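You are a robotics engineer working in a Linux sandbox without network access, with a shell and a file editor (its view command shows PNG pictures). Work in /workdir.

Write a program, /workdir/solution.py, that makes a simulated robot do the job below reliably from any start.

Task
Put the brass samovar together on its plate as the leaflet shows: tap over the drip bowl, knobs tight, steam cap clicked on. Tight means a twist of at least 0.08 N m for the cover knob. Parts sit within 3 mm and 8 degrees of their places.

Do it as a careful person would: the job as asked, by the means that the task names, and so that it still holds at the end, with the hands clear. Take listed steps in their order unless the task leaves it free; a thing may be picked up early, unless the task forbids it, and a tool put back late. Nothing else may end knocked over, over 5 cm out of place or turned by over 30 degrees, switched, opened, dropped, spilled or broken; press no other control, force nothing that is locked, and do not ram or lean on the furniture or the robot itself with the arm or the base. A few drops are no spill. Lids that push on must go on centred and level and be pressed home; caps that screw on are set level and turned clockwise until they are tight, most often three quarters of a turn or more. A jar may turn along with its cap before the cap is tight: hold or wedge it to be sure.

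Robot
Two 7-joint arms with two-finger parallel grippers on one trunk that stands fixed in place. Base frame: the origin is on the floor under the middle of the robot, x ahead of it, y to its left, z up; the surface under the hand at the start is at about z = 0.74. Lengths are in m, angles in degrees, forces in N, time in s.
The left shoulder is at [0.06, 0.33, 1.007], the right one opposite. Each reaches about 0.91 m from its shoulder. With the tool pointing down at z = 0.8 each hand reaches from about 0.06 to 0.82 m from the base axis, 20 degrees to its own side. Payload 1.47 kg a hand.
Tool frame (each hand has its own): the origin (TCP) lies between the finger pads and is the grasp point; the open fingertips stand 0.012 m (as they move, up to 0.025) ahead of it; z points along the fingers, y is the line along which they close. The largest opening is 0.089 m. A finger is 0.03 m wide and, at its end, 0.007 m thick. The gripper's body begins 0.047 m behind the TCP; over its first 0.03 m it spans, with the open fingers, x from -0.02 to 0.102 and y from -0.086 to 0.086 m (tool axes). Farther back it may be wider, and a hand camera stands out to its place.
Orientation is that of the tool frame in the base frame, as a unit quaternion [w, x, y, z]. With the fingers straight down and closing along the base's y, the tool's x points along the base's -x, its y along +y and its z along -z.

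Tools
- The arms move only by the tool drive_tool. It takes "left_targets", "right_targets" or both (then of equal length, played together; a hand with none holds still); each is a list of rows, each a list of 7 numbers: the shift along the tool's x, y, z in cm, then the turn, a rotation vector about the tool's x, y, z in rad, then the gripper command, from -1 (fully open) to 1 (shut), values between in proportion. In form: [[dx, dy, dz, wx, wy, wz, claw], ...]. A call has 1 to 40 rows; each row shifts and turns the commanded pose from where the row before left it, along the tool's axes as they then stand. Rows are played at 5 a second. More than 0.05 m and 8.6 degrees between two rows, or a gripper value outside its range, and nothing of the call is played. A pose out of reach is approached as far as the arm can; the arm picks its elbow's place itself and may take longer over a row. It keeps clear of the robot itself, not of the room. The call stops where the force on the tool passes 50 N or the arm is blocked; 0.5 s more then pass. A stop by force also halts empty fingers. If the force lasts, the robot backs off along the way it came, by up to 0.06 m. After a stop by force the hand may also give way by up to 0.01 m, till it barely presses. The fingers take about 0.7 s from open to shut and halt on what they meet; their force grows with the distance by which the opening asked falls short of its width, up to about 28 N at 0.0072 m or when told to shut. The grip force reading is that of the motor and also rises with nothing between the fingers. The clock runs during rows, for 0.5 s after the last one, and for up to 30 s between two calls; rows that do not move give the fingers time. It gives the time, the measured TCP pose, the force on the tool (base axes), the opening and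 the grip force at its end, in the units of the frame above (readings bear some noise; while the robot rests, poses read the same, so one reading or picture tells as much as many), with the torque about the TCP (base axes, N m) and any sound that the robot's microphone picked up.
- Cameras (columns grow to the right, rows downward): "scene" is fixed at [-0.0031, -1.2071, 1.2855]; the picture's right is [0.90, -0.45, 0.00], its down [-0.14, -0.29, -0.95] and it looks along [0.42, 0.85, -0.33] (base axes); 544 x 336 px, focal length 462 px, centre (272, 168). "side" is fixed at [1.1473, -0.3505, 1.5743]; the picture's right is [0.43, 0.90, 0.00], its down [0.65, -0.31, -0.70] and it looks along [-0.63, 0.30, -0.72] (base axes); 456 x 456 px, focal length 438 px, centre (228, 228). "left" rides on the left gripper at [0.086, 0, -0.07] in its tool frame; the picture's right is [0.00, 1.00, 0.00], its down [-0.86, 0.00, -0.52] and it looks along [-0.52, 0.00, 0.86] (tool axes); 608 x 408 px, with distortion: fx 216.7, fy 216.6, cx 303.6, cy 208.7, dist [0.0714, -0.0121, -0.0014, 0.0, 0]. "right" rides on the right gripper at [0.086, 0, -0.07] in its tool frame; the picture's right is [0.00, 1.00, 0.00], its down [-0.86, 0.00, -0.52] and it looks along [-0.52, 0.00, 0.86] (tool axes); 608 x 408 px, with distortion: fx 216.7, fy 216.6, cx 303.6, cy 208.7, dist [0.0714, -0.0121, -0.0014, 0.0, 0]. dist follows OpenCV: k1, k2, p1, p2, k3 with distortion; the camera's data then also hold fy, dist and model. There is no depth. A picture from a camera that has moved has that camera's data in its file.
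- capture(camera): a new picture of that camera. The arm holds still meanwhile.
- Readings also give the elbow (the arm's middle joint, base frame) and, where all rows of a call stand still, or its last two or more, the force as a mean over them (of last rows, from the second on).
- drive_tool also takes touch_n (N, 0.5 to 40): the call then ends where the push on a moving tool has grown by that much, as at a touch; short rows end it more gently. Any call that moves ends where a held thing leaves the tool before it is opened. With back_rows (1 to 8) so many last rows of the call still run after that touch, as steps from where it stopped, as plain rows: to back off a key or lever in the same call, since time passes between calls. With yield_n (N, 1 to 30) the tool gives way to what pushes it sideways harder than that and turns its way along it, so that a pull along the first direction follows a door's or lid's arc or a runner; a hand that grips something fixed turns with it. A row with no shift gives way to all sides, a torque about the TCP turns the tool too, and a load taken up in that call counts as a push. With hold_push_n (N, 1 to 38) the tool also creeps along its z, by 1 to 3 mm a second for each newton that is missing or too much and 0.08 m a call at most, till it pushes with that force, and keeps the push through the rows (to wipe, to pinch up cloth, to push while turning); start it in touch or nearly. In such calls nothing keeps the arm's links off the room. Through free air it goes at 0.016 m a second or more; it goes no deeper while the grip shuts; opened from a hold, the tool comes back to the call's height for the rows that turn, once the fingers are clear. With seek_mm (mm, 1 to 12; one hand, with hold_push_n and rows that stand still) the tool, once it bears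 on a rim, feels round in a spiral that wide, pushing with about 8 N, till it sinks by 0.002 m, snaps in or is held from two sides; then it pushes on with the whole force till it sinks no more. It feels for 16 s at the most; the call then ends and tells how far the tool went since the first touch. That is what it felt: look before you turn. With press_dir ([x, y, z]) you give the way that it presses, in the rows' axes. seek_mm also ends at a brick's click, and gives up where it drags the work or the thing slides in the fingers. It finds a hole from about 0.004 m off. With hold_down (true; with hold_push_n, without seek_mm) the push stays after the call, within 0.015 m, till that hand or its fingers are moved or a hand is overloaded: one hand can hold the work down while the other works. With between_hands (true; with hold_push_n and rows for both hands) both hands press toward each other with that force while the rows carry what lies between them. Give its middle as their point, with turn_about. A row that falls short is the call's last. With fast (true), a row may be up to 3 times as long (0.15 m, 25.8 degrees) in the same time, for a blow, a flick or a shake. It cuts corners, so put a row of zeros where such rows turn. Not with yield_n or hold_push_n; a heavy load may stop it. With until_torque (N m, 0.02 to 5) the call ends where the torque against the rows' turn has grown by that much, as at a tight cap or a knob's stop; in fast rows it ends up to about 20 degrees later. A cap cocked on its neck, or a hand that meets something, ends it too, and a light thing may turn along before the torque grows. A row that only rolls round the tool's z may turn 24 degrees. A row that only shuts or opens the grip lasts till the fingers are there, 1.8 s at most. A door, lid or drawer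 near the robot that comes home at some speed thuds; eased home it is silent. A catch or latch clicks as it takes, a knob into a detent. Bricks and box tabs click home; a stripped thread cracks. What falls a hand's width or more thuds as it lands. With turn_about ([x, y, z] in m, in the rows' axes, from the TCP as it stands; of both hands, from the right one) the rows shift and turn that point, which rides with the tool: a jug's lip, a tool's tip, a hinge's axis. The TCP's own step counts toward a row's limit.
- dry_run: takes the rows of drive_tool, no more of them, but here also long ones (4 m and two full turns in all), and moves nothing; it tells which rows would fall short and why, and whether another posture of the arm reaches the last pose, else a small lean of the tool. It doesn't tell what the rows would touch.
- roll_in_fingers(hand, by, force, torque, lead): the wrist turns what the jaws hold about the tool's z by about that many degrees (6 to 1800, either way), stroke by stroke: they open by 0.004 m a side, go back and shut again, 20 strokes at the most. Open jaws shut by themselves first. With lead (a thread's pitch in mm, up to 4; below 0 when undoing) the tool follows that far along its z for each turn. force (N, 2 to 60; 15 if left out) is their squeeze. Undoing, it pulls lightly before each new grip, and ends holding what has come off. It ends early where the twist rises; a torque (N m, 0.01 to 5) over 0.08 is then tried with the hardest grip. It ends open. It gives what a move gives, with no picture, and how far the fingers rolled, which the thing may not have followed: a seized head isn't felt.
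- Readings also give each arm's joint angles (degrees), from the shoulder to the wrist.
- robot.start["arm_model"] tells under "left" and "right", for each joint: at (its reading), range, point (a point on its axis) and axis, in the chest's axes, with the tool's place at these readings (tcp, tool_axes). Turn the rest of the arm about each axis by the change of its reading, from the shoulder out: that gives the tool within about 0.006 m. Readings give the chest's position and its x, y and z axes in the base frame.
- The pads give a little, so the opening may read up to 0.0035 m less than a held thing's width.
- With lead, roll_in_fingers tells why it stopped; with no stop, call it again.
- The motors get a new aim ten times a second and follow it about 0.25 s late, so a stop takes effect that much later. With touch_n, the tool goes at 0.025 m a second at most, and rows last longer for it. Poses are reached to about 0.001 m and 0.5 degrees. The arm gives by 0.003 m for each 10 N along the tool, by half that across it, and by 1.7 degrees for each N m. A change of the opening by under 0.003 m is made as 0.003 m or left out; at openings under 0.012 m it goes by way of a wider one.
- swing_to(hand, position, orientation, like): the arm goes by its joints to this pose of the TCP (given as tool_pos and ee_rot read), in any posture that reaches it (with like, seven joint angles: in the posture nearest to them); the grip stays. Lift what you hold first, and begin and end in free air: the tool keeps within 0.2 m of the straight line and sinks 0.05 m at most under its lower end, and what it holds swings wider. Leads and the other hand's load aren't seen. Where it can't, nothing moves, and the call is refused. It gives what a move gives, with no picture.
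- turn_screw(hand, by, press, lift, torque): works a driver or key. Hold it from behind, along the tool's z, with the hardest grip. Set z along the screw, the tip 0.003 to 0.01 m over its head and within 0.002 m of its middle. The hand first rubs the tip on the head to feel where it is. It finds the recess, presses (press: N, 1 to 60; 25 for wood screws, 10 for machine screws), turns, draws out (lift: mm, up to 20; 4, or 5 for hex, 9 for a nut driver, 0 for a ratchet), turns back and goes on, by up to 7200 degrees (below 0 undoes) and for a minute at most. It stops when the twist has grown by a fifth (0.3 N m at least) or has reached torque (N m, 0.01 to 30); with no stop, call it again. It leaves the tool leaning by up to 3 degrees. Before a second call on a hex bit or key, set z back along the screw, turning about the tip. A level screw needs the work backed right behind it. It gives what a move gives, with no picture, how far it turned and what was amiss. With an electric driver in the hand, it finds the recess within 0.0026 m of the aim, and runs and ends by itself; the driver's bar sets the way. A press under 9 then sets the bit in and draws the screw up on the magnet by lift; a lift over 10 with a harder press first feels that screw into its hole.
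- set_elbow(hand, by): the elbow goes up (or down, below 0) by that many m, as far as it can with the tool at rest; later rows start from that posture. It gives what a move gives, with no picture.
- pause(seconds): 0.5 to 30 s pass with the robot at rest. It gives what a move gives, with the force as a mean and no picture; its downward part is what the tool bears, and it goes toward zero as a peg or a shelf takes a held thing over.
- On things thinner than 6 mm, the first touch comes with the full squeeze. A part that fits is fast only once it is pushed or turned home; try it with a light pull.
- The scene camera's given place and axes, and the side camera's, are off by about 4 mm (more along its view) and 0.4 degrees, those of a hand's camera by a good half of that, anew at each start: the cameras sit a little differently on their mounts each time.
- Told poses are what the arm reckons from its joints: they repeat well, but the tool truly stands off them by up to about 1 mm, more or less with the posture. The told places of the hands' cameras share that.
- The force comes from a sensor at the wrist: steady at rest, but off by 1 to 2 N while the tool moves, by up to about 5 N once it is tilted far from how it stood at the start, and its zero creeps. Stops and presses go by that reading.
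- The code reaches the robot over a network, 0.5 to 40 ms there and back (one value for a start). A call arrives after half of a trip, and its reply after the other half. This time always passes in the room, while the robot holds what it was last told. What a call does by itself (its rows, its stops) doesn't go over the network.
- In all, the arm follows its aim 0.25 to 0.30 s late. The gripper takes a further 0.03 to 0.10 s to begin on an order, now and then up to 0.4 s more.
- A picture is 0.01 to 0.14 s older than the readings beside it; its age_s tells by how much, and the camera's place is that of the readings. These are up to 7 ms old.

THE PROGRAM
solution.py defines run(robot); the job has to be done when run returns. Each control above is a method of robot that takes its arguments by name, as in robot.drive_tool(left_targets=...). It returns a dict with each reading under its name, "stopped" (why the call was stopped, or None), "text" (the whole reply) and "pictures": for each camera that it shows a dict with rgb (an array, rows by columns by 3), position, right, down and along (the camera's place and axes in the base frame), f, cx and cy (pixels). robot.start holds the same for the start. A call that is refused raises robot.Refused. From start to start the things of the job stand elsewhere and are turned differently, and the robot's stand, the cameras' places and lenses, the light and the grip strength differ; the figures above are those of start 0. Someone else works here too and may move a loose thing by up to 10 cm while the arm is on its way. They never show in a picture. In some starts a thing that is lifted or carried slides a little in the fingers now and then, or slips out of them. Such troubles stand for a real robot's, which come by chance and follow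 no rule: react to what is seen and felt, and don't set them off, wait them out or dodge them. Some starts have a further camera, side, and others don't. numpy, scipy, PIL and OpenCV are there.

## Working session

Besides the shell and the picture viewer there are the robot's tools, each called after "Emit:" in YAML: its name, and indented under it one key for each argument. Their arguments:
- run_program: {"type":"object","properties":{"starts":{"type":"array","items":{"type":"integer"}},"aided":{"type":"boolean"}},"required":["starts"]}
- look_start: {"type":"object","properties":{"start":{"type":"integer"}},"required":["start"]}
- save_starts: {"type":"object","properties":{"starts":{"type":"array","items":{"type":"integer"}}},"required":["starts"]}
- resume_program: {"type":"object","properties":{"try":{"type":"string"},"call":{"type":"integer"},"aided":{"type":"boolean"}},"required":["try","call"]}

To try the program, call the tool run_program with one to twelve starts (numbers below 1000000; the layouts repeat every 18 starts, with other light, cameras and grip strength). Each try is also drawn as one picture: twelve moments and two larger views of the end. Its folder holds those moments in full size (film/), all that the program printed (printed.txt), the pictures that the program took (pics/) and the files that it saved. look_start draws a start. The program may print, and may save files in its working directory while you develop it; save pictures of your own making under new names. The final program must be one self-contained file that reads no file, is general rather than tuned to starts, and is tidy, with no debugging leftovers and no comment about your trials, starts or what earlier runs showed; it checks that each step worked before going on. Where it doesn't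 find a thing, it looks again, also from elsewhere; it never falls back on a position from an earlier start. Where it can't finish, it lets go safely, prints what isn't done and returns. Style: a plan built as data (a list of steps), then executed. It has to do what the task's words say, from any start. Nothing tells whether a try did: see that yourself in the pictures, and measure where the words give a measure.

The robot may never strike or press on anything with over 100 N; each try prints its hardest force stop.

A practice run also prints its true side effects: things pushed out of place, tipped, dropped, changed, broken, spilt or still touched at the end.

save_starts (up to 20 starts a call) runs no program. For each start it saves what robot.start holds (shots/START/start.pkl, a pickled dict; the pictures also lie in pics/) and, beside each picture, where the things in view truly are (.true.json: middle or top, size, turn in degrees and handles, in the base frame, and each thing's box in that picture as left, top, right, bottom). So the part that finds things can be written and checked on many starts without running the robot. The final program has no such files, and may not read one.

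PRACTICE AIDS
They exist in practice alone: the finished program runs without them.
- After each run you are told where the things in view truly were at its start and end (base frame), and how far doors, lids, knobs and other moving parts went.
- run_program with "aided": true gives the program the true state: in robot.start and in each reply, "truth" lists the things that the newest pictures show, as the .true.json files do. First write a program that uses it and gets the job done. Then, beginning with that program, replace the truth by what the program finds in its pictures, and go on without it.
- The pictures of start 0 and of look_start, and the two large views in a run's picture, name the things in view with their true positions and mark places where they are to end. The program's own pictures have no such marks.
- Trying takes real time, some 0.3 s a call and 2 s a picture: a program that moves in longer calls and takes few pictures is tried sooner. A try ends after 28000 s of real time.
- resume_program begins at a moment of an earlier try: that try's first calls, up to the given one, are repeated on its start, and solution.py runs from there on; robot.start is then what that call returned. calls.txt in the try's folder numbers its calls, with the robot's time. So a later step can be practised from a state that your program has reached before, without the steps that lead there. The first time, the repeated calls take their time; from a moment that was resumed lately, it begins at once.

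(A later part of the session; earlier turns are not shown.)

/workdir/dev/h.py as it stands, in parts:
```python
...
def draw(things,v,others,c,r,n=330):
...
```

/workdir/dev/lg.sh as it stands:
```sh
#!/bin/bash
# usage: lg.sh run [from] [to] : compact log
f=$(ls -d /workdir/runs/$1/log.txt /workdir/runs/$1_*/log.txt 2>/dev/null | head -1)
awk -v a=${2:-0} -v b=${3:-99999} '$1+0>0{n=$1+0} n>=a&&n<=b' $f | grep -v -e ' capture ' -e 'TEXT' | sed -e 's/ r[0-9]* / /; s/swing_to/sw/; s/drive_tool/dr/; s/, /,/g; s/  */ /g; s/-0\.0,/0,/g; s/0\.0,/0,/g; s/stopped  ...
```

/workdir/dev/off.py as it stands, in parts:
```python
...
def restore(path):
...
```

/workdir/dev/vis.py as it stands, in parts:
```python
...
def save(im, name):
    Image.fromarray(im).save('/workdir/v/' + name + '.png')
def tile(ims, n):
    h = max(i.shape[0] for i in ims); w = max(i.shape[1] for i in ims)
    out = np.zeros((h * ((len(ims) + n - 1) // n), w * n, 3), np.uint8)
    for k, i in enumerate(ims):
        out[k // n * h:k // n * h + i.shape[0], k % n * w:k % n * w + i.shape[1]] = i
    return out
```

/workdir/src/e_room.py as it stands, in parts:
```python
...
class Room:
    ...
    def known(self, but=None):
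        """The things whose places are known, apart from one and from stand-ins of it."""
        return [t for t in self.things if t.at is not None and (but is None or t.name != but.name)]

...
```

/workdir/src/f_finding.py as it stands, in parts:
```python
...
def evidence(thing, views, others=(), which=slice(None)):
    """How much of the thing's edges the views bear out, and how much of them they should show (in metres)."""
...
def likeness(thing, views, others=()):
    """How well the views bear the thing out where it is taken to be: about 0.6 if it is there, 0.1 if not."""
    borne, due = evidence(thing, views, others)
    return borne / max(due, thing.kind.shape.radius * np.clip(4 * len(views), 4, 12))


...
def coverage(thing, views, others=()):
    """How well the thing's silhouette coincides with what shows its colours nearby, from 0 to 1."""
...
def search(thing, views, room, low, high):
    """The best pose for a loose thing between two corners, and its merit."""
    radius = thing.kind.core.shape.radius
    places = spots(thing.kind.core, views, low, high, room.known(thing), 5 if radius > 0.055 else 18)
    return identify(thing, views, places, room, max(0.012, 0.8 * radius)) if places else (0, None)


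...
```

```bash
cd /workdir; ls -la runs/029_start0 | head; cat runs/029_start0/printed.txt | head -20; cd dev; W=200 ./lg.sh 028_start2 483 540
```

```text
total 1612
drwxr-xr-x  4 agent agent    4096 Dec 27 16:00 .
drwxr-xr-x 52 agent agent    4096 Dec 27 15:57 ..
-rw-r--r--  1 agent agent     395 Jan  1  1970 calls.txt
drwxr-xr-x  2 agent agent    4096 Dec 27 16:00 film
-rw-r--r--  1 agent agent 1487068 Jan  1  1970 film.png
drwxr-xr-x  2 agent agent    4096 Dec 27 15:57 pics
-rw-r--r--  1 agent agent     895 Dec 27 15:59 printed.txt
-rw-r--r--  1 agent agent  132762 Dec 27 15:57 solution.py
pre [ -0.2   0.1 -10.2] [0.  0.1 2.9] | z0.004 want 1.6 [0.1 0.  0.3] [0. 0. 0.] | z0.004 want 1.6 [0. 0. 0.] [0. 0. 0.] | z0.0149 want 6.0 [ 0.  -0.1 -3.8] [0. 0. 0.] | z0.0149 want 6.0 [ 0.1  0.  -4.1] [0. 0. 0.] | z0.0249 want 10.0 [-0.1  0.1 -8.4] [0. 0. 0.] | z0.0249 want 10.0 [-0.1  0.  -7. ] [0. 0. 0.] | 
z0.004 want 1.6 [0. 0. 0.] [0. 0. 0.] | z0.004 want 1.6 [0. 0. 0.] [0. 0. 0.] | z0.0149 want 6.0 [-0.1  0.  -4.1] [0. 0. 0.] | z0.0149 want 6.0 [ 0.2  0.1 -3.9] [0. 0. 0.] | z0.0249 want 10.0 [-0.3  0.1 -8.6] [0. 0. 0.] | z0.0249 want 10.0 [ 0.1  0.4 -8.4] [0. 0. 0.] | 
w0.0004 want 0.9 [-0.5 -0.9  0.2] [-0.  -0.   0.5] | w0.0004 want 0.9 [ 0.  -0.1  0.1] [-0.  -0.1  1. ] | w0.00149 want 3.4 [0.1 0.1 0.1] [0.  0.  3.6] | w0.00149 want 3.4 [ 0.  -0.1  0.1] [0.  0.  3.5] | w0.0049 want 11.2 [0.2 0.1 0.2] [-0.  -0.1 11.5] | w0.0049 want 11.2 [ 0.9  0.4 -0.6] [ 0.1  0.2 11.2] |  # sits knob 2 [1. 0.62] true-mine [-0.5 0.9 -0.1] tilt 0/0.2 yaw -5.0/-0.4
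 # off [ 0.1 -0.4 0.1] 0.4 -0.0
== tighten left knob
484 t727.2 dr left 1x[0,0,0,0,0,-0.0] c0.35 [0.6362,-0.0458,1.0145] F [0.7,-0.4,-0.1] M [-0.08,-0.05,0.0] gap 0.0293 0.1 
485 t727.9 dr right 1x[0,0,0,0,0,0.0] c0.35 [0.661,-0.1863,0.9693] F [2.6,-1.2,1.8] M [-0.19,0.16,0.41] gap 0.0296 0.0 
486 t731.7 sw left [0.28,0.3601,1.14] [-5,-46,-2,126,-1,101,-6] F [0.9,-0.4,0.0] M [0.09,0.11,-0.01] gap 0.0293 0.1 
487 t732.4 dr right 1x[0,0,0,0,0,0.0] c0.35 [0.661,-0.1864,0.9693] F [2.4,-1.1,1.4] M [-0.15,0.14,0.4] gap 0.0296 0.0 
488 t736.9 sw right [0.6807,-0.1795,0.9857] [-5,35,0,81,61,81,65] F [2.2,-2.4,2.1] M [-0.09,0.15,0.29] gap 0.0296 0.1 
 # near knob 2 right (0,0,21) lean 60 in part 60
489 t737.9 dr left 1x[0,0,0,0,0,-0.0] c0.44 [0.28,0.36,1.14] F [0.4,-0.1,0.2] M [0.02,0.02,-0.01] gap 0.0252 0.0 
490 t739.4 sw left [0.5357,0.2972,1.1207] [12,-14,3,114,-28,66,35] F [0.9,-0.4,-0.3] M [0.11,0.07,0.05] gap 0.0252 0.1 
491 t741.7 sw left [0.6319,-0.0228,0.9971] [30,18,6,103,-55,31,76] F [0.4,-0.3,0.0] M [0.07,-0.02,0.06] gap 0.0252 0.1 
 # near knob 1 left (0,0,23) lean 45 in part 45
494 t742.9 dr right 3x[-0.01,-0.01,3.06,0,0,-0.0] c0.35 [0.6806,-0.153,0.9701] F [2.3,-2.3,2.2] M [-0.09,0.14,0.31] gap 0.0296 0.0 
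495 t744.5 dr right 5x[0,0,2.0,0,0,-0.0] c0.35 {'touch_n': 4} [0.6808,-0.1355,0.9595] F [2.2,-2.6,2.2] M [-0.08,0.14,0.3] gap 0.0296 0.1 
496 t745.4 dr right 1x[0,0,0,0,0,-0.0] c1.00 [0.6809,-0.1357,0.9596] F [2.3,-2.7,2.3] M [-0.09,0.14,0.3] gap 0.0208 27.7 
499 t747.2 dr left 2x[-0.03,-0.05,2.97,0,0,0.0] c0.44 [0.6532,-0.0242,0.974] F [0.3,-0.1,-0.3] M [0.05,-0.04,0.02] gap 0.0252 0.0 
500 t748.5 dr left 4x[0,0,2.0,0,0,0.0] c0.44 {'touch_n': 4} [0.6677,-0.0237,0.9608] F [0.3,0.1,0.4] M [0.02,0.01,0.0] gap 0.0252 0.3 
501 t752.3 dr left 15x[0.1,-2.58,0.14,-1.3,0,1.3] c1.00 [0.6848,-0.0119,0.9606] F [1.6,-1.8,0.4] M [-0.04,0,-0.03] gap 0.0208 27.8 
502 t753.3 dr left 1x[0,0,0,0,0,-0.0] c0.44 [0.6848,-0.0117,0.9605] F [0.9,-0.7,0.2] M [-0.01,0.02,-0.06] gap 0.0252 0.0 
503 t756.8 dr left 14x[0.14,2.58,0.1,1.3,0,-1.3] c0.44 [0.6674,-0.0246,0.9615] F [0.2,0,0.4] M [0.06,0,0.03] gap 0.0252 0.0 
 # stroke 0.017 105
504 t760.5 dr left 15x[0.1,-2.58,0.14,-1.3,0,1.3] c1.00 [0.6849,-0.0116,0.9609] F [1.1,0.2,0.6] M [0.03,0.02,-0.04] gap 0.0208 27.5 
505 t761.5 dr left 1x[0,0,0,0,0,-0.0] c0.44 [0.6849,-0.0117,0.9609] F [0.7,-0.5,0.3] M [0,0,-0.04] gap 0.0252 0.0 
506 t765.0 dr left 14x[0.14,2.58,0.1,1.3,0,-1.3] c0.44 [0.668,-0.025,0.9614] F [0.6,-0.1,0.6] M [0.07,0.03,0.07] gap 0.0252 0.0 
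 # stroke -0.003 105
507 t768.8 dr left 15x[0.1,-2.58,0.14,-1.3,0,1.3] c1.00 [0.6853,-0.0124,0.9606] F [1.0,0.7,0.2] M [0.01,-0.01,-0.05] gap 0.0204 28.1 
508 t769.7 dr left 1x[0,0,0,0,0,-0.0] c0.44 [0.6852,-0.0124,0.9606] F [0.7,-0.5,0.1] M [-0.02,-0.01,-0.02] gap 0.0252 0.1 
509 t773.2 dr left 14x[0.14,2.58,0.1,1.3,0,-1.3] c0.44 [0.6679,-0.0256,0.961] F [0.4,0,0.4] M [0.07,0.03,0.04] gap 0.0252 0.1 
 # stroke -0.029 105
510 t777.0 dr left 15x[0.1,-2.58,0.14,-1.3,0,1.3] c1.00 [0.686,-0.0124,0.961] F [0.2,1.8,1.1] M [0.1,0.01,-0.02] gap 0.0208 27.6 
511 t777.9 dr left 1x[0,0,0,0,0,-0.0] c0.44 [0.6857,-0.0133,0.9598] F [0.7,-0.4,0.2] M [-0.01,0,-0.02] gap 0.0252 0.0 
512 t781.4 dr left 14x[0.14,2.58,0.1,1.3,0,-1.3] c0.44 [0.6691,-0.0255,0.9607] F [0.8,0,0.7] M [0.06,0.07,0.05] gap 0.0252 0.0 
 # stroke 0.016 105
513 t785.3 dr left 15x[0.1,-2.58,0.14,-1.3,0,1.3] c1.00 [0.6868,-0.0124,0.9611] F [0,1.2,0.5] M [0,-0.02,0.0] gap 0.0208 27.9 
514 t786.2 dr left 1x[0,0,0,0,0,-0.0] c0.44 [0.6863,-0.0135,0.9609] F [0.7,-0.5,-0.1] M [-0.04,0,-0.04] gap 0.0252 0.0 
515 t789.7 dr left 14x[0.14,2.58,0.1,1.3,0,-1.3] c0.44 [0.6694,-0.0258,0.9607] F [0.6,0.1,0.4] M [0.11,0.01,0.07] gap 0.0252 0.0 
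 # stroke 0.057 105
516 t791.1 dr left 3x[0.01,-0.3,0.01,-0.15,0,0.15] c1.00 [0.6691,-0.0225,0.9608] F [0.9,2.8,0.6] M [0,-0.01,0.08] gap 0.0204 27.7 
517 t792.0 dr left 1x[0,0,0,0,0,-0.0] c0.44 [0.6683,-0.0236,0.9609] F [0.4,0.7,0.1] M [0.04,0.01,0.03] gap 0.0244 0.1 
518 t793.0 dr left 2x[0.01,0.3,0.01,0.15,0,-0.15] c0.44 [0.6685,-0.0268,0.9613] F [0.5,1.0,0.8] M [0.09,-0.01,0.05] gap 0.0244 0.7 
 # stroke 0.024 12
519 t794.4 dr left 3x[0.01,-0.3,0.01,-0.15,0,0.15] c1.00 [0.669,-0.0227,0.961] F [0.8,2.1,2.1] M [0.08,0.03,0.11] gap 0.0208 28.3 
520 t795.3 dr left 1x[0,0,0,0,0,-0.0] c0.44 [0.6689,-0.0237,0.9603] F [-0.2,0.8,0.2] M [0.06,-0.02,0.05] gap 0.0252 0.1 
521 t796.2 dr left 2x[0.01,0.3,0.01,0.15,0,-0.15] c0.44 [0.6685,-0.0264,0.9609] F [-0.1,1.0,0.4] M [0.08,-0.01,0.04] gap 0.0252 0.0 
 # stroke 0.043 12
522 t800.0 dr left 15x[0.1,-2.58,0.14,-1.3,0,1.3] c1.00 [0.6869,-0.0124,0.961] F [0.3,2.1,0.1] M [0.05,0.03,0.01] gap 0.0204 27.9 
523 t801.2 dr left 1x[0,0,0,0,0,-0.0] c0.44 [0.6864,-0.0134,0.9601] F [0.6,-0.8,-0.1] M [-0.03,0,-0.01] gap 0.0244 0.0 
524 t805.5 dr left 14x[0.14,2.58,0.1,1.3,0,-1.3] c0.44 [0.6687,-0.0267,0.961] F [1.1,1.0,-0.1] M [0.09,0,0.06] gap 0.0248 0.1 
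 # stroke 0.04 105
525 t809.5 dr left 15x[0.1,-2.58,0.14,-1.3,0,1.3] c1.00 [0.687,-0.0132,0.9613] F [0.8,2.1,0.0] M [0.05,0.02,-0.05] gap 0.0208 27.9 
526 t810.4 dr left 1x[0,0,0,0,0,-0.0] c0.44 [0.6864,-0.0148,0.9608] F [0.7,-0.2,0.1] M [-0.05,0,-0.04] gap 0.0252 0.1 
527 t814.0 dr left 14x[0.14,2.58,0.1,1.3,0,-1.3] c0.44 [0.669,-0.027,0.9616] F [0.1,2.5,1.2] M [0.04,-0.04,0.06] gap 0.0248 0.1 
 # stroke 0.001 105
528 t817.7 dr left 15x[0.1,-2.58,0.14,-1.3,0,1.3] c1.00 [0.6885,-0.0126,0.9623] F [0.4,4.2,0.0] M [0.13,0.03,-0.08] gap 0.0208 28.2 
529 t818.6 dr left 1x[0,0,0,0,0,-0.0] c0.44 [0.6868,-0.0152,0.9605] F [1.2,-0.5,0.0] M [-0.03,0.06,-0.09] gap 0.0244 0.0 
530 t822.0 dr left 14x[0.14,2.58,0.1,1.3,0,-1.3] c0.44 [0.6694,-0.0271,0.9613] F [0.1,1.8,1.4] M [0.06,0.04,0.04] gap 0.0244 0.0 
 # stroke 0.051 105
531 t823.3 dr left 3x[0.01,-0.3,0.01,-0.15,0,0.15] c1.00 [0.6704,-0.0232,0.9608] F [1.2,3.6,0.7] M [0.04,0.04,0.13] gap 0.0204 27.5 
532 t824.2 dr left 1x[0,0,0,0,0,-0.0] c0.44 [0.6693,-0.0248,0.9609] F [0.7,2.9,0.7] M [0.07,0.04,0.04] gap 0.0248 1.2 
533 t825.2 dr left 2x[0.01,0.3,0.01,0.15,0,-0.15] c0.44 [0.669,-0.0275,0.9605] F [0.1,3.4,1.0] M [0.08,0.03,0.03] gap 0.0248 0.1 
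 # stroke 0.084 12
534 t826.5 dr left 3x[0.01,-0.3,0.01,-0.15,0,0.15] c1.00 [0.67,-0.0233,0.9607] F [0.7,5.0,0.9] M [0.17,-0.06,0.11] gap 0.0208 27.7 
535 t827.6 dr left 1x[0,0,0,0,0,-0.0] c0.44 [0.6693,-0.0256,0.9605] F [0.1,2.8,1.0] M [0.16,0.04,0.14] gap 0.026 1.7 
536 t828.6 dr left 2x[0.01,0.3,0.01,0.15,0,-0.15] c0.44 [0.6689,-0.0278,0.9603] F [-0.2,4.3,-0.2] M [0.09,0.02,0.02] gap 0.0252 0.2 
 # stroke -0.053 12
537 t829.9 dr left 3x[0.01,-0.3,0.01,-0.15,0,0.15] c1.00 [0.6699,-0.0233,0.9601] F [0.7,5.1,0.7] M [0.02,-0.02,0.14] gap 0.0204 27.7 
538 t830.8 dr left 1x[0,0,0,0,0,-0.0] c0.44 [0.6695,-0.0251,0.9601] F [0.9,3.5,0.5] M [0.09,-0.03,0.09] gap 0.0252 2.0 
539 t831.8 dr left 2x[0.01,0.3,0.01,0.15,0,-0.15] c0.44 [0.6687,-0.0279,0.9603] F [-0.1,3.7,-0.5] M [0.06,-0.02,0.02] gap 0.0244 0.5 
 # stroke 0.032 12
540 t835.6 dr left 15x[0.1,-2.58,0.14,-1.3,0,1.3] c1.00 [0.6882,-0.013,0.9618] F [1.1,2.2,0.1] M [0.16,-0.04,-0.02] gap 0.0208 27.9 
```

```bash
cd /workdir/dev; W=190 ./lg.sh 028_start4 315 345; echo; W=190 ./lg.sh 028_start2 383 483 | grep -e touch_n -e lower -e sight -e '==' | head -60
```

```text
315 t487.0 sw right [0.6587,-0.0189,0.9763] [36,23,2,102,-81,45,111] F [-1.2,-0.7,-1.5] M [-0.01,-0.25,0.13] gap 0.0209 22.8 
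316 t490.3 sw left [0.6743,0.1082,0.9675] [-8,62,10,58,74,103,-60] F [0.8,-0.6,0.0] M [0.03,-0.04,-0.11] gap 0.0499 0.1 
317 t491.1 sw left [0.6776,0.0776,0.9399] [-5,65,10,56,74,100,-61] F [0.8,-1.2,0.1] M [0.03,-0.04,-0.13] gap 0.0499 0.1 
 # sight knob 1 [0.58 0.65] true-mine [-0.5 -0.1 -0.9] tilt 1/0.7 yaw 256.0/164.3 true-mine [ 0.1 0.6 -1.4] tilt 0/0.2 yaw -1.0/-1.1
320 t492.6 dr right 1x[0.05,-0.02,-0.03,0,0,0.01] c1.00 [0.6587,-0.0188,0.9772] F [-1.6,-0.6,-1.3] M [0,-0.25,0.13] gap 0.0209 22.7 
321 t494.8 dr right 11x[-2.08,0.02,1.22,0,0,-0.0] c1.00 {'touch_n': 3} [0.6589,-0.0191,0.9626] F [-1.6,-0.4,-1.3] M [-0.02,-0.25,0.11] gap 0.0209 23.1 STOP8 
322 t495.9 dr right 2x[1.21,-0.08,-0.72,0,0,-0.0] c1.00 [0.6597,-0.0186,0.9767] F [-1.5,-0.7,-1.0] M [0.01,-0.23,0.14] gap 0.0209 22.0 
 # lower False [ 0.9 -0.2 24.1]
323 t507.4 sw left [0.7306,0.0586,1.0077] [0,54,7,55,70,84,135] F [0.9,-1.0,-0.5] M [-0.02,0.02,-0.12] gap 0.0499 0.0 
324 t509.1 sw left [0.728,0.0208,0.9934] [3,55,8,55,70,80,135] F [1.0,-1.1,-0.8] M [-0.04,0.02,-0.13] gap 0.0499 0.0 
 # sight knob 1 [0.5 0.64] true-mine [-0.5 0.3 -0.3] tilt 1/0.8 yaw 256.0/164.6 true-mine [-0.5 0.2 -1.2] tilt 0/0.2 yaw -1.0/-0.9
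327 t510.6 dr right 1x[0.01,0.03,0.06,0.01,0.01,0.01] c1.00 [0.6597,-0.0187,0.9765] F [-1.4,-0.3,-1.5] M [-0.03,-0.25,0.09] gap 0.0209 22.7 
328 t512.8 dr right 11x[-2.08,0.04,1.21,0,0,0.0] c1.00 {'touch_n': 3} [0.6596,-0.0183,0.9618] F [-1.6,-0.3,-1.3] M [-0.01,-0.2,0.08] gap 0.0209 22.7 STOP8 
329 t514.0 dr right 2x[1.27,0.03,-0.74,0,0,0.0] c1.00 [0.6597,-0.0186,0.9772] F [-1.4,-0.5,-1.8] M [-0.02,-0.3,0.12] gap 0.0209 22.8 
 # lower False [ 0.2 0.2 24.7]
330 t524.6 sw left [0.6402,0.2167,1.1492] [-16,30,5,73,68,102,136] F [0.8,-1.2,-0.4] M [0.02,0.01,-0.09] gap 0.0499 0.0 
331 t527.3 sw left [0.6045,0.1092,0.9471] [1,17,4,132,127,70,144] F [1.1,-1.1,-0.5] M [-0.05,-0.06,-0.02] gap 0.0499 0.0 
 # sight knob 1 [0.61 0.61] true-mine [-0.7 -0.4 -0.9] tilt 1/0.4 yaw 257.0/164.3 true-mine [-0.3 -0.7 -0.8] tilt 0/0.2 yaw -1.0/-1.0
334 t528.9 dr right 1x[0,-0.01,0.01,0,-0.01,-0.01] c1.00 [0.6601,-0.0195,0.9773] F [-1.2,-0.3,-1.6] M [-0.02,-0.27,0.08] gap 0.0209 22.7 
335 t529.6 dr right 1x[0.05,-0.03,0.08,0,0,-0.0] c1.00 [0.6609,-0.0188,0.9771] F [-1.2,-0.4,-1.3] M [0,-0.22,0.1] gap 0.0209 22.6 
336 t531.8 dr right 11x[-2.07,0.03,1.23,0,0,0.0] c1.00 {'touch_n': 3} [0.6607,-0.0185,0.963] F [-1.6,-0.3,-0.9] M [-0.01,-0.19,0.08] gap 0.0209 23.0 STOP8 
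337 t532.8 dr right 2x[1.16,0.01,-0.68,0,-0.01,-0.0] c1.00 [0.6605,-0.0196,0.9766] F [-1.1,-0.8,-1.6] M [0.02,-0.25,0.14] gap 0.0209 22.7 
 # lower False [ 0.8 -0.7 24.1]
338 t534.3 sw left [0.5807,0.1417,0.9496] [-2,13,2,138,123,73,144] F [1.0,-0.9,-0.4] M [-0.04,-0.07,0.0] gap 0.0499 0.0 
339 t536.2 sw left [0.2963,0.0354,0.8527] [9,16,9,138,63,78,148] F [0.6,-1.2,-0.1] M [0.05,0.01,-0.13] gap 0.0499 0.1 
340 t538.1 sw left [0.1899,0.2105,0.8005] [27,19,8,137,4,85,152] F [-0.1,-1.1,-0.2] M [0.08,-0.01,-0.13] gap 0.0499 0.1 
341 t540.1 sw left [0.368,0.2561,0.8356] [41,22,11,137,-56,90,156] F [0,-0.7,-0.8] M [0.15,-0.06,0.02] gap 0.0499 0.1 
342 t542.0 sw left [0.4433,-0.025,0.9187] [54,25,15,137,-116,96,160] F [0.9,-0.3,-1.1] M [0.03,-0.19,0.03] gap 0.0499 0.1 
343 t543.0 sw left [0.5319,-0.0248,0.9166] [48,30,9,128,-126,89,159] F [1.2,-0.6,-0.5] M [0.02,-0.11,0.1] gap 0.0499 0.0 
 # sight knob 1 [0.62 0.56] true-mine [-1.3 0.6 -0.6] tilt 1/1.8 yaw 257.0/165.2 true-mine [-0.4 -0.2 -0.6] tilt 0/0.2 yaw -1.0/-1.0

391 t597.1 dr right 5x[0,0,2.3,0,0,-0.0] c0.35 {'touch_n': 4} [0.5783,-0.5395,0.7705] F [-1.0,-1.5,-2.3] M [-0.01,0.04,0.0] gap 0.0289 0.1 
 # sight knob 1 [0.59 0.55] true-mine [-0.7 0.2 0.1] tilt 2/2.5 yaw 229.0/-30.8 true-mine [-0.9 0.7 -1.3] tilt 0/0.3 yaw -1.0/-2.0
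401 t614.4 dr right 11x[1.65,-0.06,1.75,0,0,-0.0] c1.00 {'touch_n': 3} [0.6665,-0.014,0.9697] F [-0.2,3.0,-1.8] M [-0.42,-0.13,-0.26] gap 0.0208 28.0 STOP9 
 # lower False [-0.8 0.2 22.6]
 # sight knob 1 [0.72 0.53] true-mine [ 0.3 0.1 -0.7] tilt 1/0.5 yaw 229.0/-30.7 true-mine [-1.6 1.1 -1.6] tilt 0/0.3 yaw -1.0/-2.5
405 t621.5 dr right 11x[1.65,-0.06,1.76,0,0,-0.0] c1.00 {'touch_n': 3} [0.6666,-0.0146,0.9696] F [-0.2,2.8,-1.6] M [-0.4,-0.1,-0.27] gap 0.0208 28.0 STOP7 
 # lower False [-0.1 -0.3 24. ]
 # sight knob 1 [0.69 0.49] true-mine [-0.6 -0.1 -0.4] tilt 2/0.3 yaw 229.0/-30.8 true-mine [-1.9 1.1 -1.4] tilt 0/0.4 yaw -1.0/-2.2
410 t626.8 dr right 11x[1.65,-0.06,1.76,0,0,-0.0] c1.00 {'touch_n': 3} [0.6677,-0.0153,0.9706] F [0.4,3.2,-1.1] M [-0.44,-0.12,-0.3] gap 0.0208 27.7 STOP8 
 # lower False [ 0.7 0.1 24.1]
 # sight knob 1 [0.71 0.53] true-mine [-0.4 0.5 -1.1] tilt 2/0.4 yaw 229.0/-30.9 true-mine [-2.3 1.2 -1.6] tilt 0/0.5 yaw -1.0/-2.3
415 t632.2 dr right 11x[1.65,-0.05,1.76,0,0,0.0] c1.00 {'touch_n': 3} [0.6662,-0.0143,0.9692] F [0.2,3.4,-1.8] M [-0.43,-0.11,-0.3] gap 0.0208 27.7 STOP9 
 # lower False [-1.3 -0.5 24.2]
 # sight knob 1 [0.74 0.49] true-mine [-0.9 0.3 -0.6] tilt 2/0.2 yaw 229.0/-30.8 true-mine [-2.1 1.2 -1.5] tilt 0/0.4 yaw -1.0/-2.1
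420 t637.4 dr right 11x[1.65,-0.05,1.76,0,0,0.0] c1.00 {'touch_n': 3} [0.667,-0.0142,0.9701] F [-0.2,3.0,-1.7] M [-0.41,-0.1,-0.27] gap 0.0208 28.0 STOP8 
 # lower False [ 0.2 0.9 24.2]
 # sight knob 1 [0.71 0.5 ] true-mine [-0. -0.1 -0.5] tilt 2/0.4 yaw 229.0/-30.8 true-mine [-2.1 1.1 -1.5] tilt 0/0.4 yaw -1.0/-2.3
425 t642.6 dr right 11x[1.64,-0.06,1.76,0,0,-0.0] c1.00 {'touch_n': 3} [0.6678,-0.0155,0.9706] F [0.3,2.8,-1.1] M [-0.42,-0.15,-0.26] gap 0.0208 27.9 STOP8 
 # lower False [-0.9 -0.9 24.4]
 # sight knob 1 [0.81 1. ] true-mine [-0.8 1.4 0.6] tilt 2/1.7 yaw 185.0/-74.7
432 t653.0 dr right 11x[2.44,-0.1,2.5,0,0,0.0] c1.00 {'touch_n': 3} [0.4841,-0.1876,0.7871] F [-0.5,2.1,-2.5] M [-0.5,-0.13,0.0] gap 0.0208 27.4 STOP10 
 # lower True [ 0.4 -0.3 -0.1]
== inspect
== put left knob
448 t681.4 dr right 5x[0,0,2.3,0,0,-0.0] c0.35 {'touch_n': 4} [0.4977,-0.2112,0.7879] F [0.7,-3.2,1.0] M [0.39,0.01,-0.17] gap 0.0308 0.1 
 # sight knob 1 [0.54 0.58] true-mine [-0.9 0.2 -0.6] tilt 0/0.2 yaw 107.0/72.6 true-mine [-1. 0.9 -1.2] tilt 0/0.5 yaw -1.0/-1.3
457 t695.8 dr right 11x[1.21,0.04,2.08,0,0,0.0] c1.00 {'touch_n': 3} [0.6793,-0.0336,0.9645] F [1.8,-0.5,2.4] M [0.04,0.37,0.16] gap 0.0204 28.1 STOP11 
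 # lower True [-0.2 -0.5 4.8]
== put right knob
470 t710.1 dr right 5x[0,0,2.3,0,0,0.0] c0.35 {'touch_n': 4} [0.5606,-0.4331,0.7845] F [0.1,-1.5,0.0] M [0.23,0,-0.04] gap 0.0293 0.0 
 # sight knob 2 [0.52 0.67] true-mine [-0.7 -0. -0.4] tilt 1/0.9 yaw -5.0/-105.7 true-mine [-0.7 -0. -1. ] tilt 0/0.2 yaw -1.0/-0.4
479 t723.7 dr right 11x[-2.32,-0.02,0.65,0,0,0.0] c1.00 {'touch_n': 3} [0.6748,-0.1402,0.9562] F [2.9,-1.3,2.4] M [-0.11,0.19,0.42] gap 0.0204 28.1 STOP11 
 # lower True [0.5 0. 5.3]
== tighten left knob
```

```bash
cd /workdir/dev; cat ../runs/028_start11/printed.txt | cut -c1-1500; W=200 ./lg.sh 028_start11 0 330 | grep -e '#' -e '==' | head -90
```

```text
[survey  0-53 t103 r246 c79] [clear  53-53 t103 r246 c0] [put foot 53-177 t288 r516 c31] [put drip bowl 177-200 t320 r567 c4] [put tank 200-224 t351 r623 c4] [put tap lever 224-326 t506 r825 c26] put tap lever: the lever 1 was not found
[inspect  327-332 t518 r836 c1] [put tap lever 332-436 t684 r1088 c29] put tap lever: the lever 1 was not found
[inspect  437-442 t694 r1100 c1] [put tap lever 442-546 t854 r1332 c24] put tap lever: the lever 1 was not found
[inspect  547-552 t863 r1346 c1] [put tap lever 552-655 t1026 r1552 c24] put tap lever: the lever 1 was not found
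[inspect  656-661 t1037 r1563 c1] [put tap lever 661-764 t1199 r1767 c24] put tap lever: the lever 1 was not found
[inspect  765-770 t1209 r1781 c1] [put tap lever 770-874 t1378 r2027 c31] put tap lever: the lever 1 was not found
ENOUGH [('put', 'tap lever')]
== end at call 874 clock 1378.3 real 2027
== survey
 # examine lever 1 [0. 0.47] true-mine [-0.4 0.9 0. ] tilt 0/0.1 yaw 238.0/57.0
 # examine lever 1 [0. 0.47] true-mine [-0.3 0.7 0.1] tilt 0/0.1 yaw 238.0/56.2
 # examine lever 1 [0. 0.5] true-mine [-0.2 0.9 0.1] tilt 0/0.1 yaw 238.0/57.4
== clear
== put foot
 # examine lever 1 [0. 0.52] true-mine [-0.3 0.7 0.1] tilt 0/0.1 yaw 238.0/55.9
 # examine lever 1 [0. 0.47] true-mine [-0.2 1. 0.1] tilt 0/0.1 yaw 238.0/57.3
 # examine lever 1 [0. 0.5] true-mine [-0.2 1. 0.1] tilt 0/0.1 yaw 238.0/56.8
 # examine lever 1 [0. 0.49] true-mine [-0.4 0.9 0.1] tilt 0/0.1 yaw 238.0/56.9
 # examine lever 1 [0. 0.49] true-mine [-0.3 1.1 0.1] tilt 0/0.1 yaw 238.0/56.7
 # examine lever 1 [0. 0.49] true-mine [-0.4 1. 0.1] tilt 0/0.1 yaw 238.0/57.2
 # examine foot 1 [1. 0.83] true-mine [ 1. -0.2 0.3] tilt 0/0.2 yaw 0.0/-0.4
 # plan foot 1 seat 54 right 2.1
 # near foot 1 right (0,0,49) lean 0 in part 0
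 # sight foot 1 [0.6 0.6] true-mine [ 0.2 0.1 -0.1] tilt 0/0.1 yaw -29.0/-134.8 true-mine [1.1 1.2 1.2] tilt 0/0.0 yaw 0.0/-0.0
 # lower True [0.5 0.3 0.1]
 # sits foot 1 [1. 0.72] true-mine [0.4 0. 0.2] tilt 0/0.2 yaw -30.0/-0.0
 # off [0.7 0.2 0.2] 0.2 -0.0
== put drip bowl
 # examine bowl 1 [1. 0.73] true-mine [ 1.2 -0.1 0.2] tilt 0/0.1 yaw -19.0/-0.2
 # plan bowl 1 seat 87 right 2.9
 # near bowl 1 right (0,0,27) lean 15 in part 15
 # sight bowl 1 [0.56 0.58] true-mine [ 0.5 -0.7 -0.1] tilt 0/0.2 yaw 26.0/-15.2 true-mine [1.1 1.2 1.2] tilt 0/0.0 yaw 0.0/-0.0
 # lower True [0.3 0.6 0.1]
 # sits bowl 1 [1. 0.67] true-mine [-0.1 0.2 0.2] tilt 0/0.1 yaw 26.0/-0.0
 # off [0.3 0.1 0.2] 0.1 -0.0
== put tank
 # examine tank 1 [1. 0.72] true-mine [ 0.6 1.2 -0.4] tilt 0/0.2 yaw 77.0/76.5
 # plan tank 1 seat 466 left 2.0
 # near tank 1 left (0,57.4,125) lean 0 in part 0
 # sight tank 1 [0.52 0.76] true-mine [-0.3 -0.3 -0. ] tilt 1/0.8 yaw -2.0/-1.5 true-mine [ 0.5 -0.3 0.2] tilt 0/0.1 yaw -30.0/-0.0
 # lower True [ 0.3 -0.3 0.9]
 # sits tank 1 [1. 0.61] true-mine [ 0.3 0.3 -0.1] tilt 0/0.1 yaw 0.0/-0.2
 # off [ 0.3 -0.7 0.8] 0.1 -0.2
== put tap lever
 # examine lever 1 [0. 0.44] true-mine [-0.4 1. 0.1] tilt 0/0.1 yaw 238.0/57.9
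 # examine lever 1 [0. 0.44] true-mine [-0.5 0.8 0. ] tilt 0/0.1 yaw 238.0/57.7
 # examine lever 1 [0. 0.47] true-mine [-0.5 1.1 0.1] tilt 0/0.1 yaw 238.0/57.6
 # examine lever 1 [0. 0.46] true-mine [-0.5 1. 0.1] tilt 0/0.1 yaw 238.0/57.8
 # examine lever 1 [0. 0.46] true-mine [-0.4 1.2 0.1] tilt 0/0.1 yaw 238.0/57.8
 # examine lever 1 [0. 0.46] true-mine [-0.4 1.1 0.1] tilt 0/0.1 yaw 238.0/57.7
 # SETBACK the lever 1 was not found
== inspect
```

```bash
cd /workdir/dev; ls ../runs/028_start11/dbg | grep lever | head -8 | tr '\n' ' '; cat > tmp.py <<'E'
from off import *
from vis import *
import glob
fs=sorted(glob.glob('../runs/028_start11/dbg/*examine_lever.pkl'))[:4]
ims=[]
for f in fs[:3]:
    B,T,V=restore(f[8:]); t=T[0]
    o=B.room.known(t)
    print(f,len(V),[round(likeness(t,[v],o),2) for v in V],round(likeness(t,V,o),2),round(coverage(t,V,o),2),[np.round(evidence(t,[v],o),3) for v in V],t.kind.shape.radius)
    for v in V:
        ims+=[draw([t],v,B.room.known(),t.middle,.04,330),draw([],v,B.room.known(),t.middle,.04,330)]
save(tile(ims[:12],4),'a')
E
python3 tmp.py
```

```text
041_examine_lever.pkl 041_examine_lever.png 047_examine_lever.pkl 047_examine_lever.png 053_examine_lever.pkl 053_examine_lever.png 092_examine_lever.pkl 092_examine_lever.png ../runs/028_start11/dbg/041_examine_lever.pkl 2 [np.float64(0.45), np.float64(0.51)] 0.49 0.26 [array([0.081, 0.178]), array([0.103, 0.2  ])] 0.02547567467212596
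../runs/028_start11/dbg/047_examine_lever.pkl 2 [np.float64(0.44), np.float64(0.53)] 0.49 0.26 [array([0.081, 0.182]), array([0.104, 0.198])] 0.02547567467212596
../runs/028_start11/dbg/053_examine_lever.pkl 2 [np.float64(0.5), np.float64(0.57)] 0.53 0.26 [array([0.091, 0.183]), array([0.113, 0.2  ])] 0.02547567467212596
```

View /workdir/v/a.png

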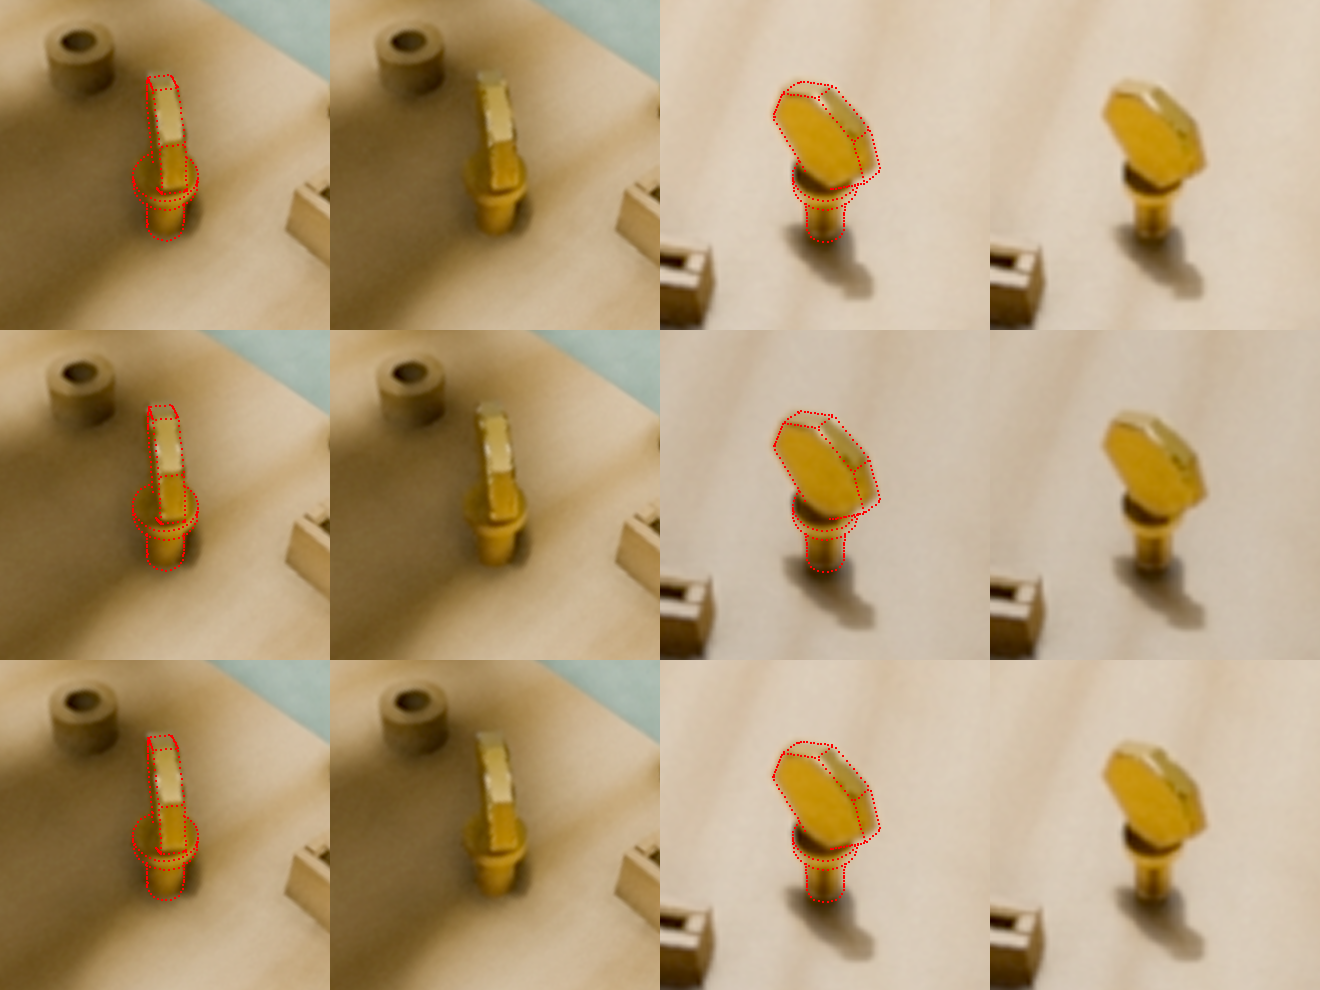

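```bash
cd /workdir/runs; grep -h '# examine' 02[3-8]*/log.txt | sed 's/  */ /g' | awk '{print}' | python3 -c "
import sys,re
import numpy as np
rows=[]
for l in sys.stdin:
    m=re.match(r' # examine (\w+) \d \[(\d)\. ([-\d.]+) ?\](.*)',l)
    if not m: print('??',l); continue
    e=re.search(r'true-mine \[([^\]]*)\] tilt (\S+)',m.group(4))
    d=np.linalg.norm(np.fromstring(e.group(1),sep=' ')) if e else -1
    rows.append((float(m.group(3)),m.group(1),int(m.group(2)),round(d,1),e.group(2) if e else ''))
for r in sorted(rows):
    if r[0]<0.62 and not (r[1]=='lever' and 0.8<r[3]<1.4): print(r,end=' ')
print(len(rows))
"; cd ../dev;  W=220 ./lg.sh 028_start2 0 383 | grep -e '#' -e '==' | sed -n '18,80p'
```

```text
(0.14, 'lever', 0, np.float64(554.2), '0/0.0') (0.15, 'bowl', 0, np.float64(232.9), '63/30.1') (0.16, 'bowl', 0, np.float64(223.0), '63/27.6') (0.17, 'bowl', 0, np.float64(235.5), '63/39.7') (0.19, 'bowl', 0, np.float64(181.1), '63/34.4') (0.19, 'lever', 0, np.float64(158.1), '0/89.4') (0.2, 'lever', 0, np.float64(556.0), '0/0.0') (0.22, 'knob', 0, np.float64(163.1), '165/125.4') (0.23, 'lever', 0, np.float64(517.8), '0/0.0') (0.25, 'lever', 0, np.float64(589.3), '0/8.8') (0.26, 'bowl', 0, np.float64(37.4), '56/39.3') (0.26, 'bowl', 0, np.float64(163.6), '56/27.3') (0.27, 'bowl', 0, np.float64(165.0), '63/0.0') (0.27, 'knob', 0, np.float64(163.6), '165/131.0') (0.27, 'lever', 0, np.float64(608.8), '0/88.8') (0.28, 'knob', 0, np.float64(116.3), '165/97.6') (0.29, 'bowl', 0, np.float64(16.4), '63/31.2') (0.29, 'bowl', 0, np.float64(171.4), '63/8.9') (0.3, 'handle', 0, np.float64(19.3), '160/48.0') (0.31, 'bowl', 0, np.float64(23.8), '56/30.8') (0.31, 'bowl', 0, np.float64(96.3), '63/41.5') (0.31, 'bowl', 0, np.float64(177.2), '63/31.6') (0.31, 'bowl', 0, np.float64(177.7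), '63/25.7') (0.31, 'knob', 0, np.float64(353.1), '165/72.6') (0.33, 'bowl', 0, np.float64(7.4), '63/26.4') (0.33, 'bowl', 0, np.float64(11.7), '63/31.3') (0.34, 'knob', 0, np.float64(9.7), '165/102.4') (0.34, 'knob', 0, np.float64(140.9), '90/58.6') (0.35, 'bowl', 0, np.float64(217.3), '56/29.9') (0.35, 'bowl', 0, np.float64(217.9), '63/34.2') (0.35, 'lever', 0, np.float64(1.5), '0/0.1') (0.36, 'bowl', 0, np.float64(3.8), '56/27.1') (0.36, 'bowl', 0, np.float64(202.5), '63/31.3') (0.36, 'knob', 0, np.float64(139.9), '90/127.2') (0.37, 'bowl', 0, np.float64(208.4), '63/24.7') (0.37, 'bowl', 0, np.float64(209.7), '56/31.7') (0.37, 'bowl', 0, np.float64(213.8), '56/34.9') (0.37, 'bowl', 0, np.float64(215.5), '56/25.8') (0.37, 'bowl', 0, np.float64(216.2), '56/32.0') (0.37, 'bowl', 0, np.float64(217.9), '63/26.3') (0.37, 'bowl', 0, np.float64(218.0), '56/27.9') (0.37, 'bowl', 0, np.float64(222.0), '63/0.3') (0.37, 'knob', 0, np.float64(140.4), '90/65.3') (0.38, 'bowl', 0, np.float64(206.2), '63/27.9') (0.39, 'bowl', 0, np.float64(19.6), '63/7.9') (0.39, 'bowl', 0, np.float64(222.8), '63/29.5') (0.39, 'bowl', 0, np.float64(226.5), '63/28.5') (0.4, 'bowl', 0, np.float64(8.8), '63/25.8') (0.4, 'bowl', 0, np.float64(12.7), '63/167.1') (0.4, 'bowl', 0, np.float64(226.8), '63/28.5') (0.4, 'bowl', 0, np.float64(230.0), '63/11.1') (0.41, 'bowl', 0, np.float64(2.2), '51/29.6') (0.41, 'bowl', 0, np.float64(10.2), '63/32.4') (0.42, 'bowl', 0, np.float64(5.6), '51/38.0') (0.43, 'bowl', 0, np.float64(2.6), '51/35.1') (0.44, 'knob', 0, np.float64(123.6), '90/90.0') (0.45, 'lever', 0, np.float64(1.4), '0/0.1') (0.47, 'bowl', 0, np.float64(7.0), '63/47.7') (0.47, 'lever', 0, np.float64(0.8), '0/0.1') (0.49, 'lever', 0, np.float64(0.2), '0/0.1') (0.5, 'lever', 0, np.float64(0.1), '0/0.1')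 (0.5, 'tank', 0, np.float64(6.6), '43/44.5') (0.51, 'cap', 0, np.float64(1.3), '90/90.0') (0.52, 'lever', 0, np.float64(0.8), '0/0.1') (0.53, 'lever', 0, np.float64(0.2), '0/0.1') (0.54, 'cap', 0, np.float64(1.2), '90/89.9') (0.54, 'lever', 0, np.float64(0.5), '0/0.1') (0.55, 'lever', 0, np.float64(0.4), '0/0.1') (0.56, 'handle', 1, np.float64(0.9), '43/43.0') (0.58, 'handle', 1, np.float64(0.9), '64/63.6') (0.6, 'cap', 1, np.float64(0.5), '90/89.9') (0.6, 'handle', 1, np.float64(1.3), '160/159.4') (0.6, 'handle', 1, np.float64(1.3), '90/89.1') (0.6, 'pot', 1, np.float64(0.7), '0/0.3') (0.61, 'handle', 1, np.float64(0.5), '43/42.6') (0.61, 'handle', 1, np.float64(1.3), '160/159.3') (0.61, 'handle', 1, np.float64(1.7), '160/159.5') 174
 # off [0.8 0.1 0.2] 0.3 -0.0
== put tank
 # examine tank 1 [0. 0.5] true-mine [-1.8 1.5 6.2] tilt 43/44.5 yaw 108.0/95.8
 # examine tank 1 [1. 0.98] true-mine [-0.3 0.8 -0.5] tilt 43/43.1 yaw 108.0/94.3
 # plan tank 1 LAY-BY [-0.13 0.16 0.01] tilt 43 6 left 11.4
 # near tank 1 left (0,66,95.7) lean 51 in part 90
 # sight tank 1 [0.59 1. ] true-mine [-0. 0.1 -0.3] tilt 44/43.4 yaw 167.0/154.1
 # lower True [0.4 0.2 1.8]
 # examine tank 1 [1. 0.73] true-mine [ 0.1 -0.1 -0.2] tilt 43/43.8 yaw 167.0/153.9
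 # plan tank 1 seat 102 left 2.9
 # near tank 1 left (0,57.4,125) lean 34 in part 10
 # sight tank 1 [0.52 0.71] true-mine [-0.3 -0.2 -0.1] tilt 0/0.3 yaw -4.0/-4.3 true-mine [-1.2 0.1 0.4] tilt 0/0.1 yaw 4.0/-0.4
 # sight tank 1 [0.52 0.69] true-mine [-0.6 -0.7 -0. ] tilt 0/0.2 yaw -1.0/-0.6 true-mine [-0.9 0.1 0.5] tilt 0/0.1 yaw 4.0/-0.4
 # lower True [-0.2 -0.1 1.3]
 # sits tank 1 [1. 0.62] true-mine [-0.4 -0. -0.3] tilt 0/0.0 yaw -1.0/-0.8
 # off [-0.3 -0.3 1.3] 0.1 -0.4
== put tap lever
 # examine lever 1 [0. 0.55] true-mine [ 0.1 0.4 -0.1] tilt 0/0.1 yaw 73.0/71.6
 # examine lever 1 [0. 0.5] true-mine [0. 0.1 0. ] tilt 0/0.1 yaw 73.0/72.6
 # examine lever 1 [0. 0.49] true-mine [ 0. -0.2 -0.1] tilt 0/0.1 yaw 73.0/72.5
 # examine lever 1 [0. 0.53] true-mine [ 0.2 -0. -0. ] tilt 0/0.1 yaw 73.0/72.7
 # examine lever 1 [0. 0.54] true-mine [ 0. 0.5 -0.1] tilt 0/0.1 yaw 73.0/71.6
 # examine lever 1 [1. 0.79] true-mine [-0.3 1.2 0.1] tilt 0/0.1 yaw 73.0/72.1
 # plan lever 1 seat 46 left 4.5
 # near lever 1 left (0,0,39) lean 0 in part 0
 # sight lever 1 [0.4 0.5] true-mine [ 0.3 0.1 -0.1] tilt 0/0.9 yaw -1.0/-179.8 true-mine [-0.5 0.7 0.4] tilt 0/0.1 yaw -1.0/-0.8
 # lower True [-0.1 -0. 5.2]
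 # sits lever 1 [1. 0.46] true-mine [ 0.4 0. -1. ] tilt 0/0.5 yaw -1.0/-0.9
 # off [ 0.1 -0.1 1.6] 0.4 -0.1
== put left handle
 # examine handle 1 [1. 0.69] true-mine [-0.4 0.1 -0.7] tilt 43/39.7 yaw 0.0/-88.6
 # plan handle 1 seat 233 right 4.1
 # near handle 1 right (20.7,0,26.6) lean 5 in part 35
 # sight handle 1 [0.5 0.59] true-mine [-1.2 0. -0.6] tilt 4/3.8 yaw 179.0/88.9 true-mine [-1.1 -1.3 0.3] tilt 0/0.1 yaw -1.0/-5.5
 # sight handle 1 [0.58 0.62] true-mine [-1.2 -0.4 0.5] tilt 0/0.5 yaw 175.0/84.6 true-mine [-1.3 -0.9 0.1] tilt 0/0.4 yaw -1.0/-4.2
 # lower False [-0.3 -0.1 31.8]
 # sight handle 1 [0.55 0.62] true-mine [-0.9 0.4 -0.1] tilt 0/0.9 yaw 176.0/86.3 true-mine [-1.1 1.2 -0.1] tilt 0/0.2 yaw -1.0/-1.2
 # sight handle 1 [0.52 0.62] true-mine [-1.4 0.5 0.2] tilt 1/0.3 yaw 179.0/88.9 true-mine [-0.7 1.3 -0.3] tilt 0/0.1 yaw -1.0/-1.3
 # lower True [0.1 0.4 0.3]
 # sits handle 1 [1. 0.66] true-mine [-0.4 0.4 -0.2] tilt 3/0.3 yaw 179.0/89.1
 # off [ 1.2 0.1 -0.4] 0.4 0.4
== put right handle
 # examine handle 2 [1. 0.65] true-mine [-0.2 0.8 0.4] tilt 64/63.3 yaw 162.0/72.1
 # plan handle 2 seat 6 left 9.3
 # near handle 2 left (20.7,0,26.6) lean 8 in part 55
 # SETBACK the handle 2 slipped out of the fingers
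== inspect
== put right handle
 # examine handle 2 [1. 0.67] true-mine [ 0. 0.4 -0.3] tilt 43/44.3 yaw 197.0/106.5
 # examine handle 2 [1. 0.68] true-mine [-0.6 0.8 -0.6] tilt 43/43.4 yaw 197.0/106.7
 # plan handle 2 seat 23 left 5.7
 # near handle 2 left (20.7,0,26.6) lean 3 in part 40
 # sight handle 2 [0.68 0.61] true-mine [-0.6 0.1 0.3] tilt 2/1.8 yaw -2.0/-91.9 true-mine [-0. 0.9 -0.2] tilt 0/0.3 yaw -1.0/-0.6
 # sight handle 2 [0.62 0.64] true-mine [-0.6 -0.1 0.3] tilt 1/1.0 yaw 0.0/-90.5 true-mine [-0.2 0.9 -0.2] tilt 0/0.4 yaw -1.0/-0.7
 # lower True [ 0.3 0. -0.7]
 # sits handle 2 [1. 0.74] true-mine [-0.8 0.5 0.3] tilt 3/0.6 yaw -1.0/-91.1
 # off [ 1.2 0.2 -1.4] 0.3 -0.5
== put fire tube
 # examine tube 1 [1. 0.89] true-mine [0.1 0.2 0.1] tilt 0/0.1 yaw 238.0/-0.1
 # plan tube 1 seat 66 left 2.7
 # near tube 1 left (0,0,118) lean 30 in part 30
 # sight tube 1 [0.74 0.64] true-mine [-0.2 -0.6 -0.3] tilt 0/0.5 yaw 162.0/-0.5 true-mine [-0.3 -0.1 -0.4] tilt 0/0.1 yaw -1.0/-1.1
 # lower True [ 1.2 -0.2 0.2]
```

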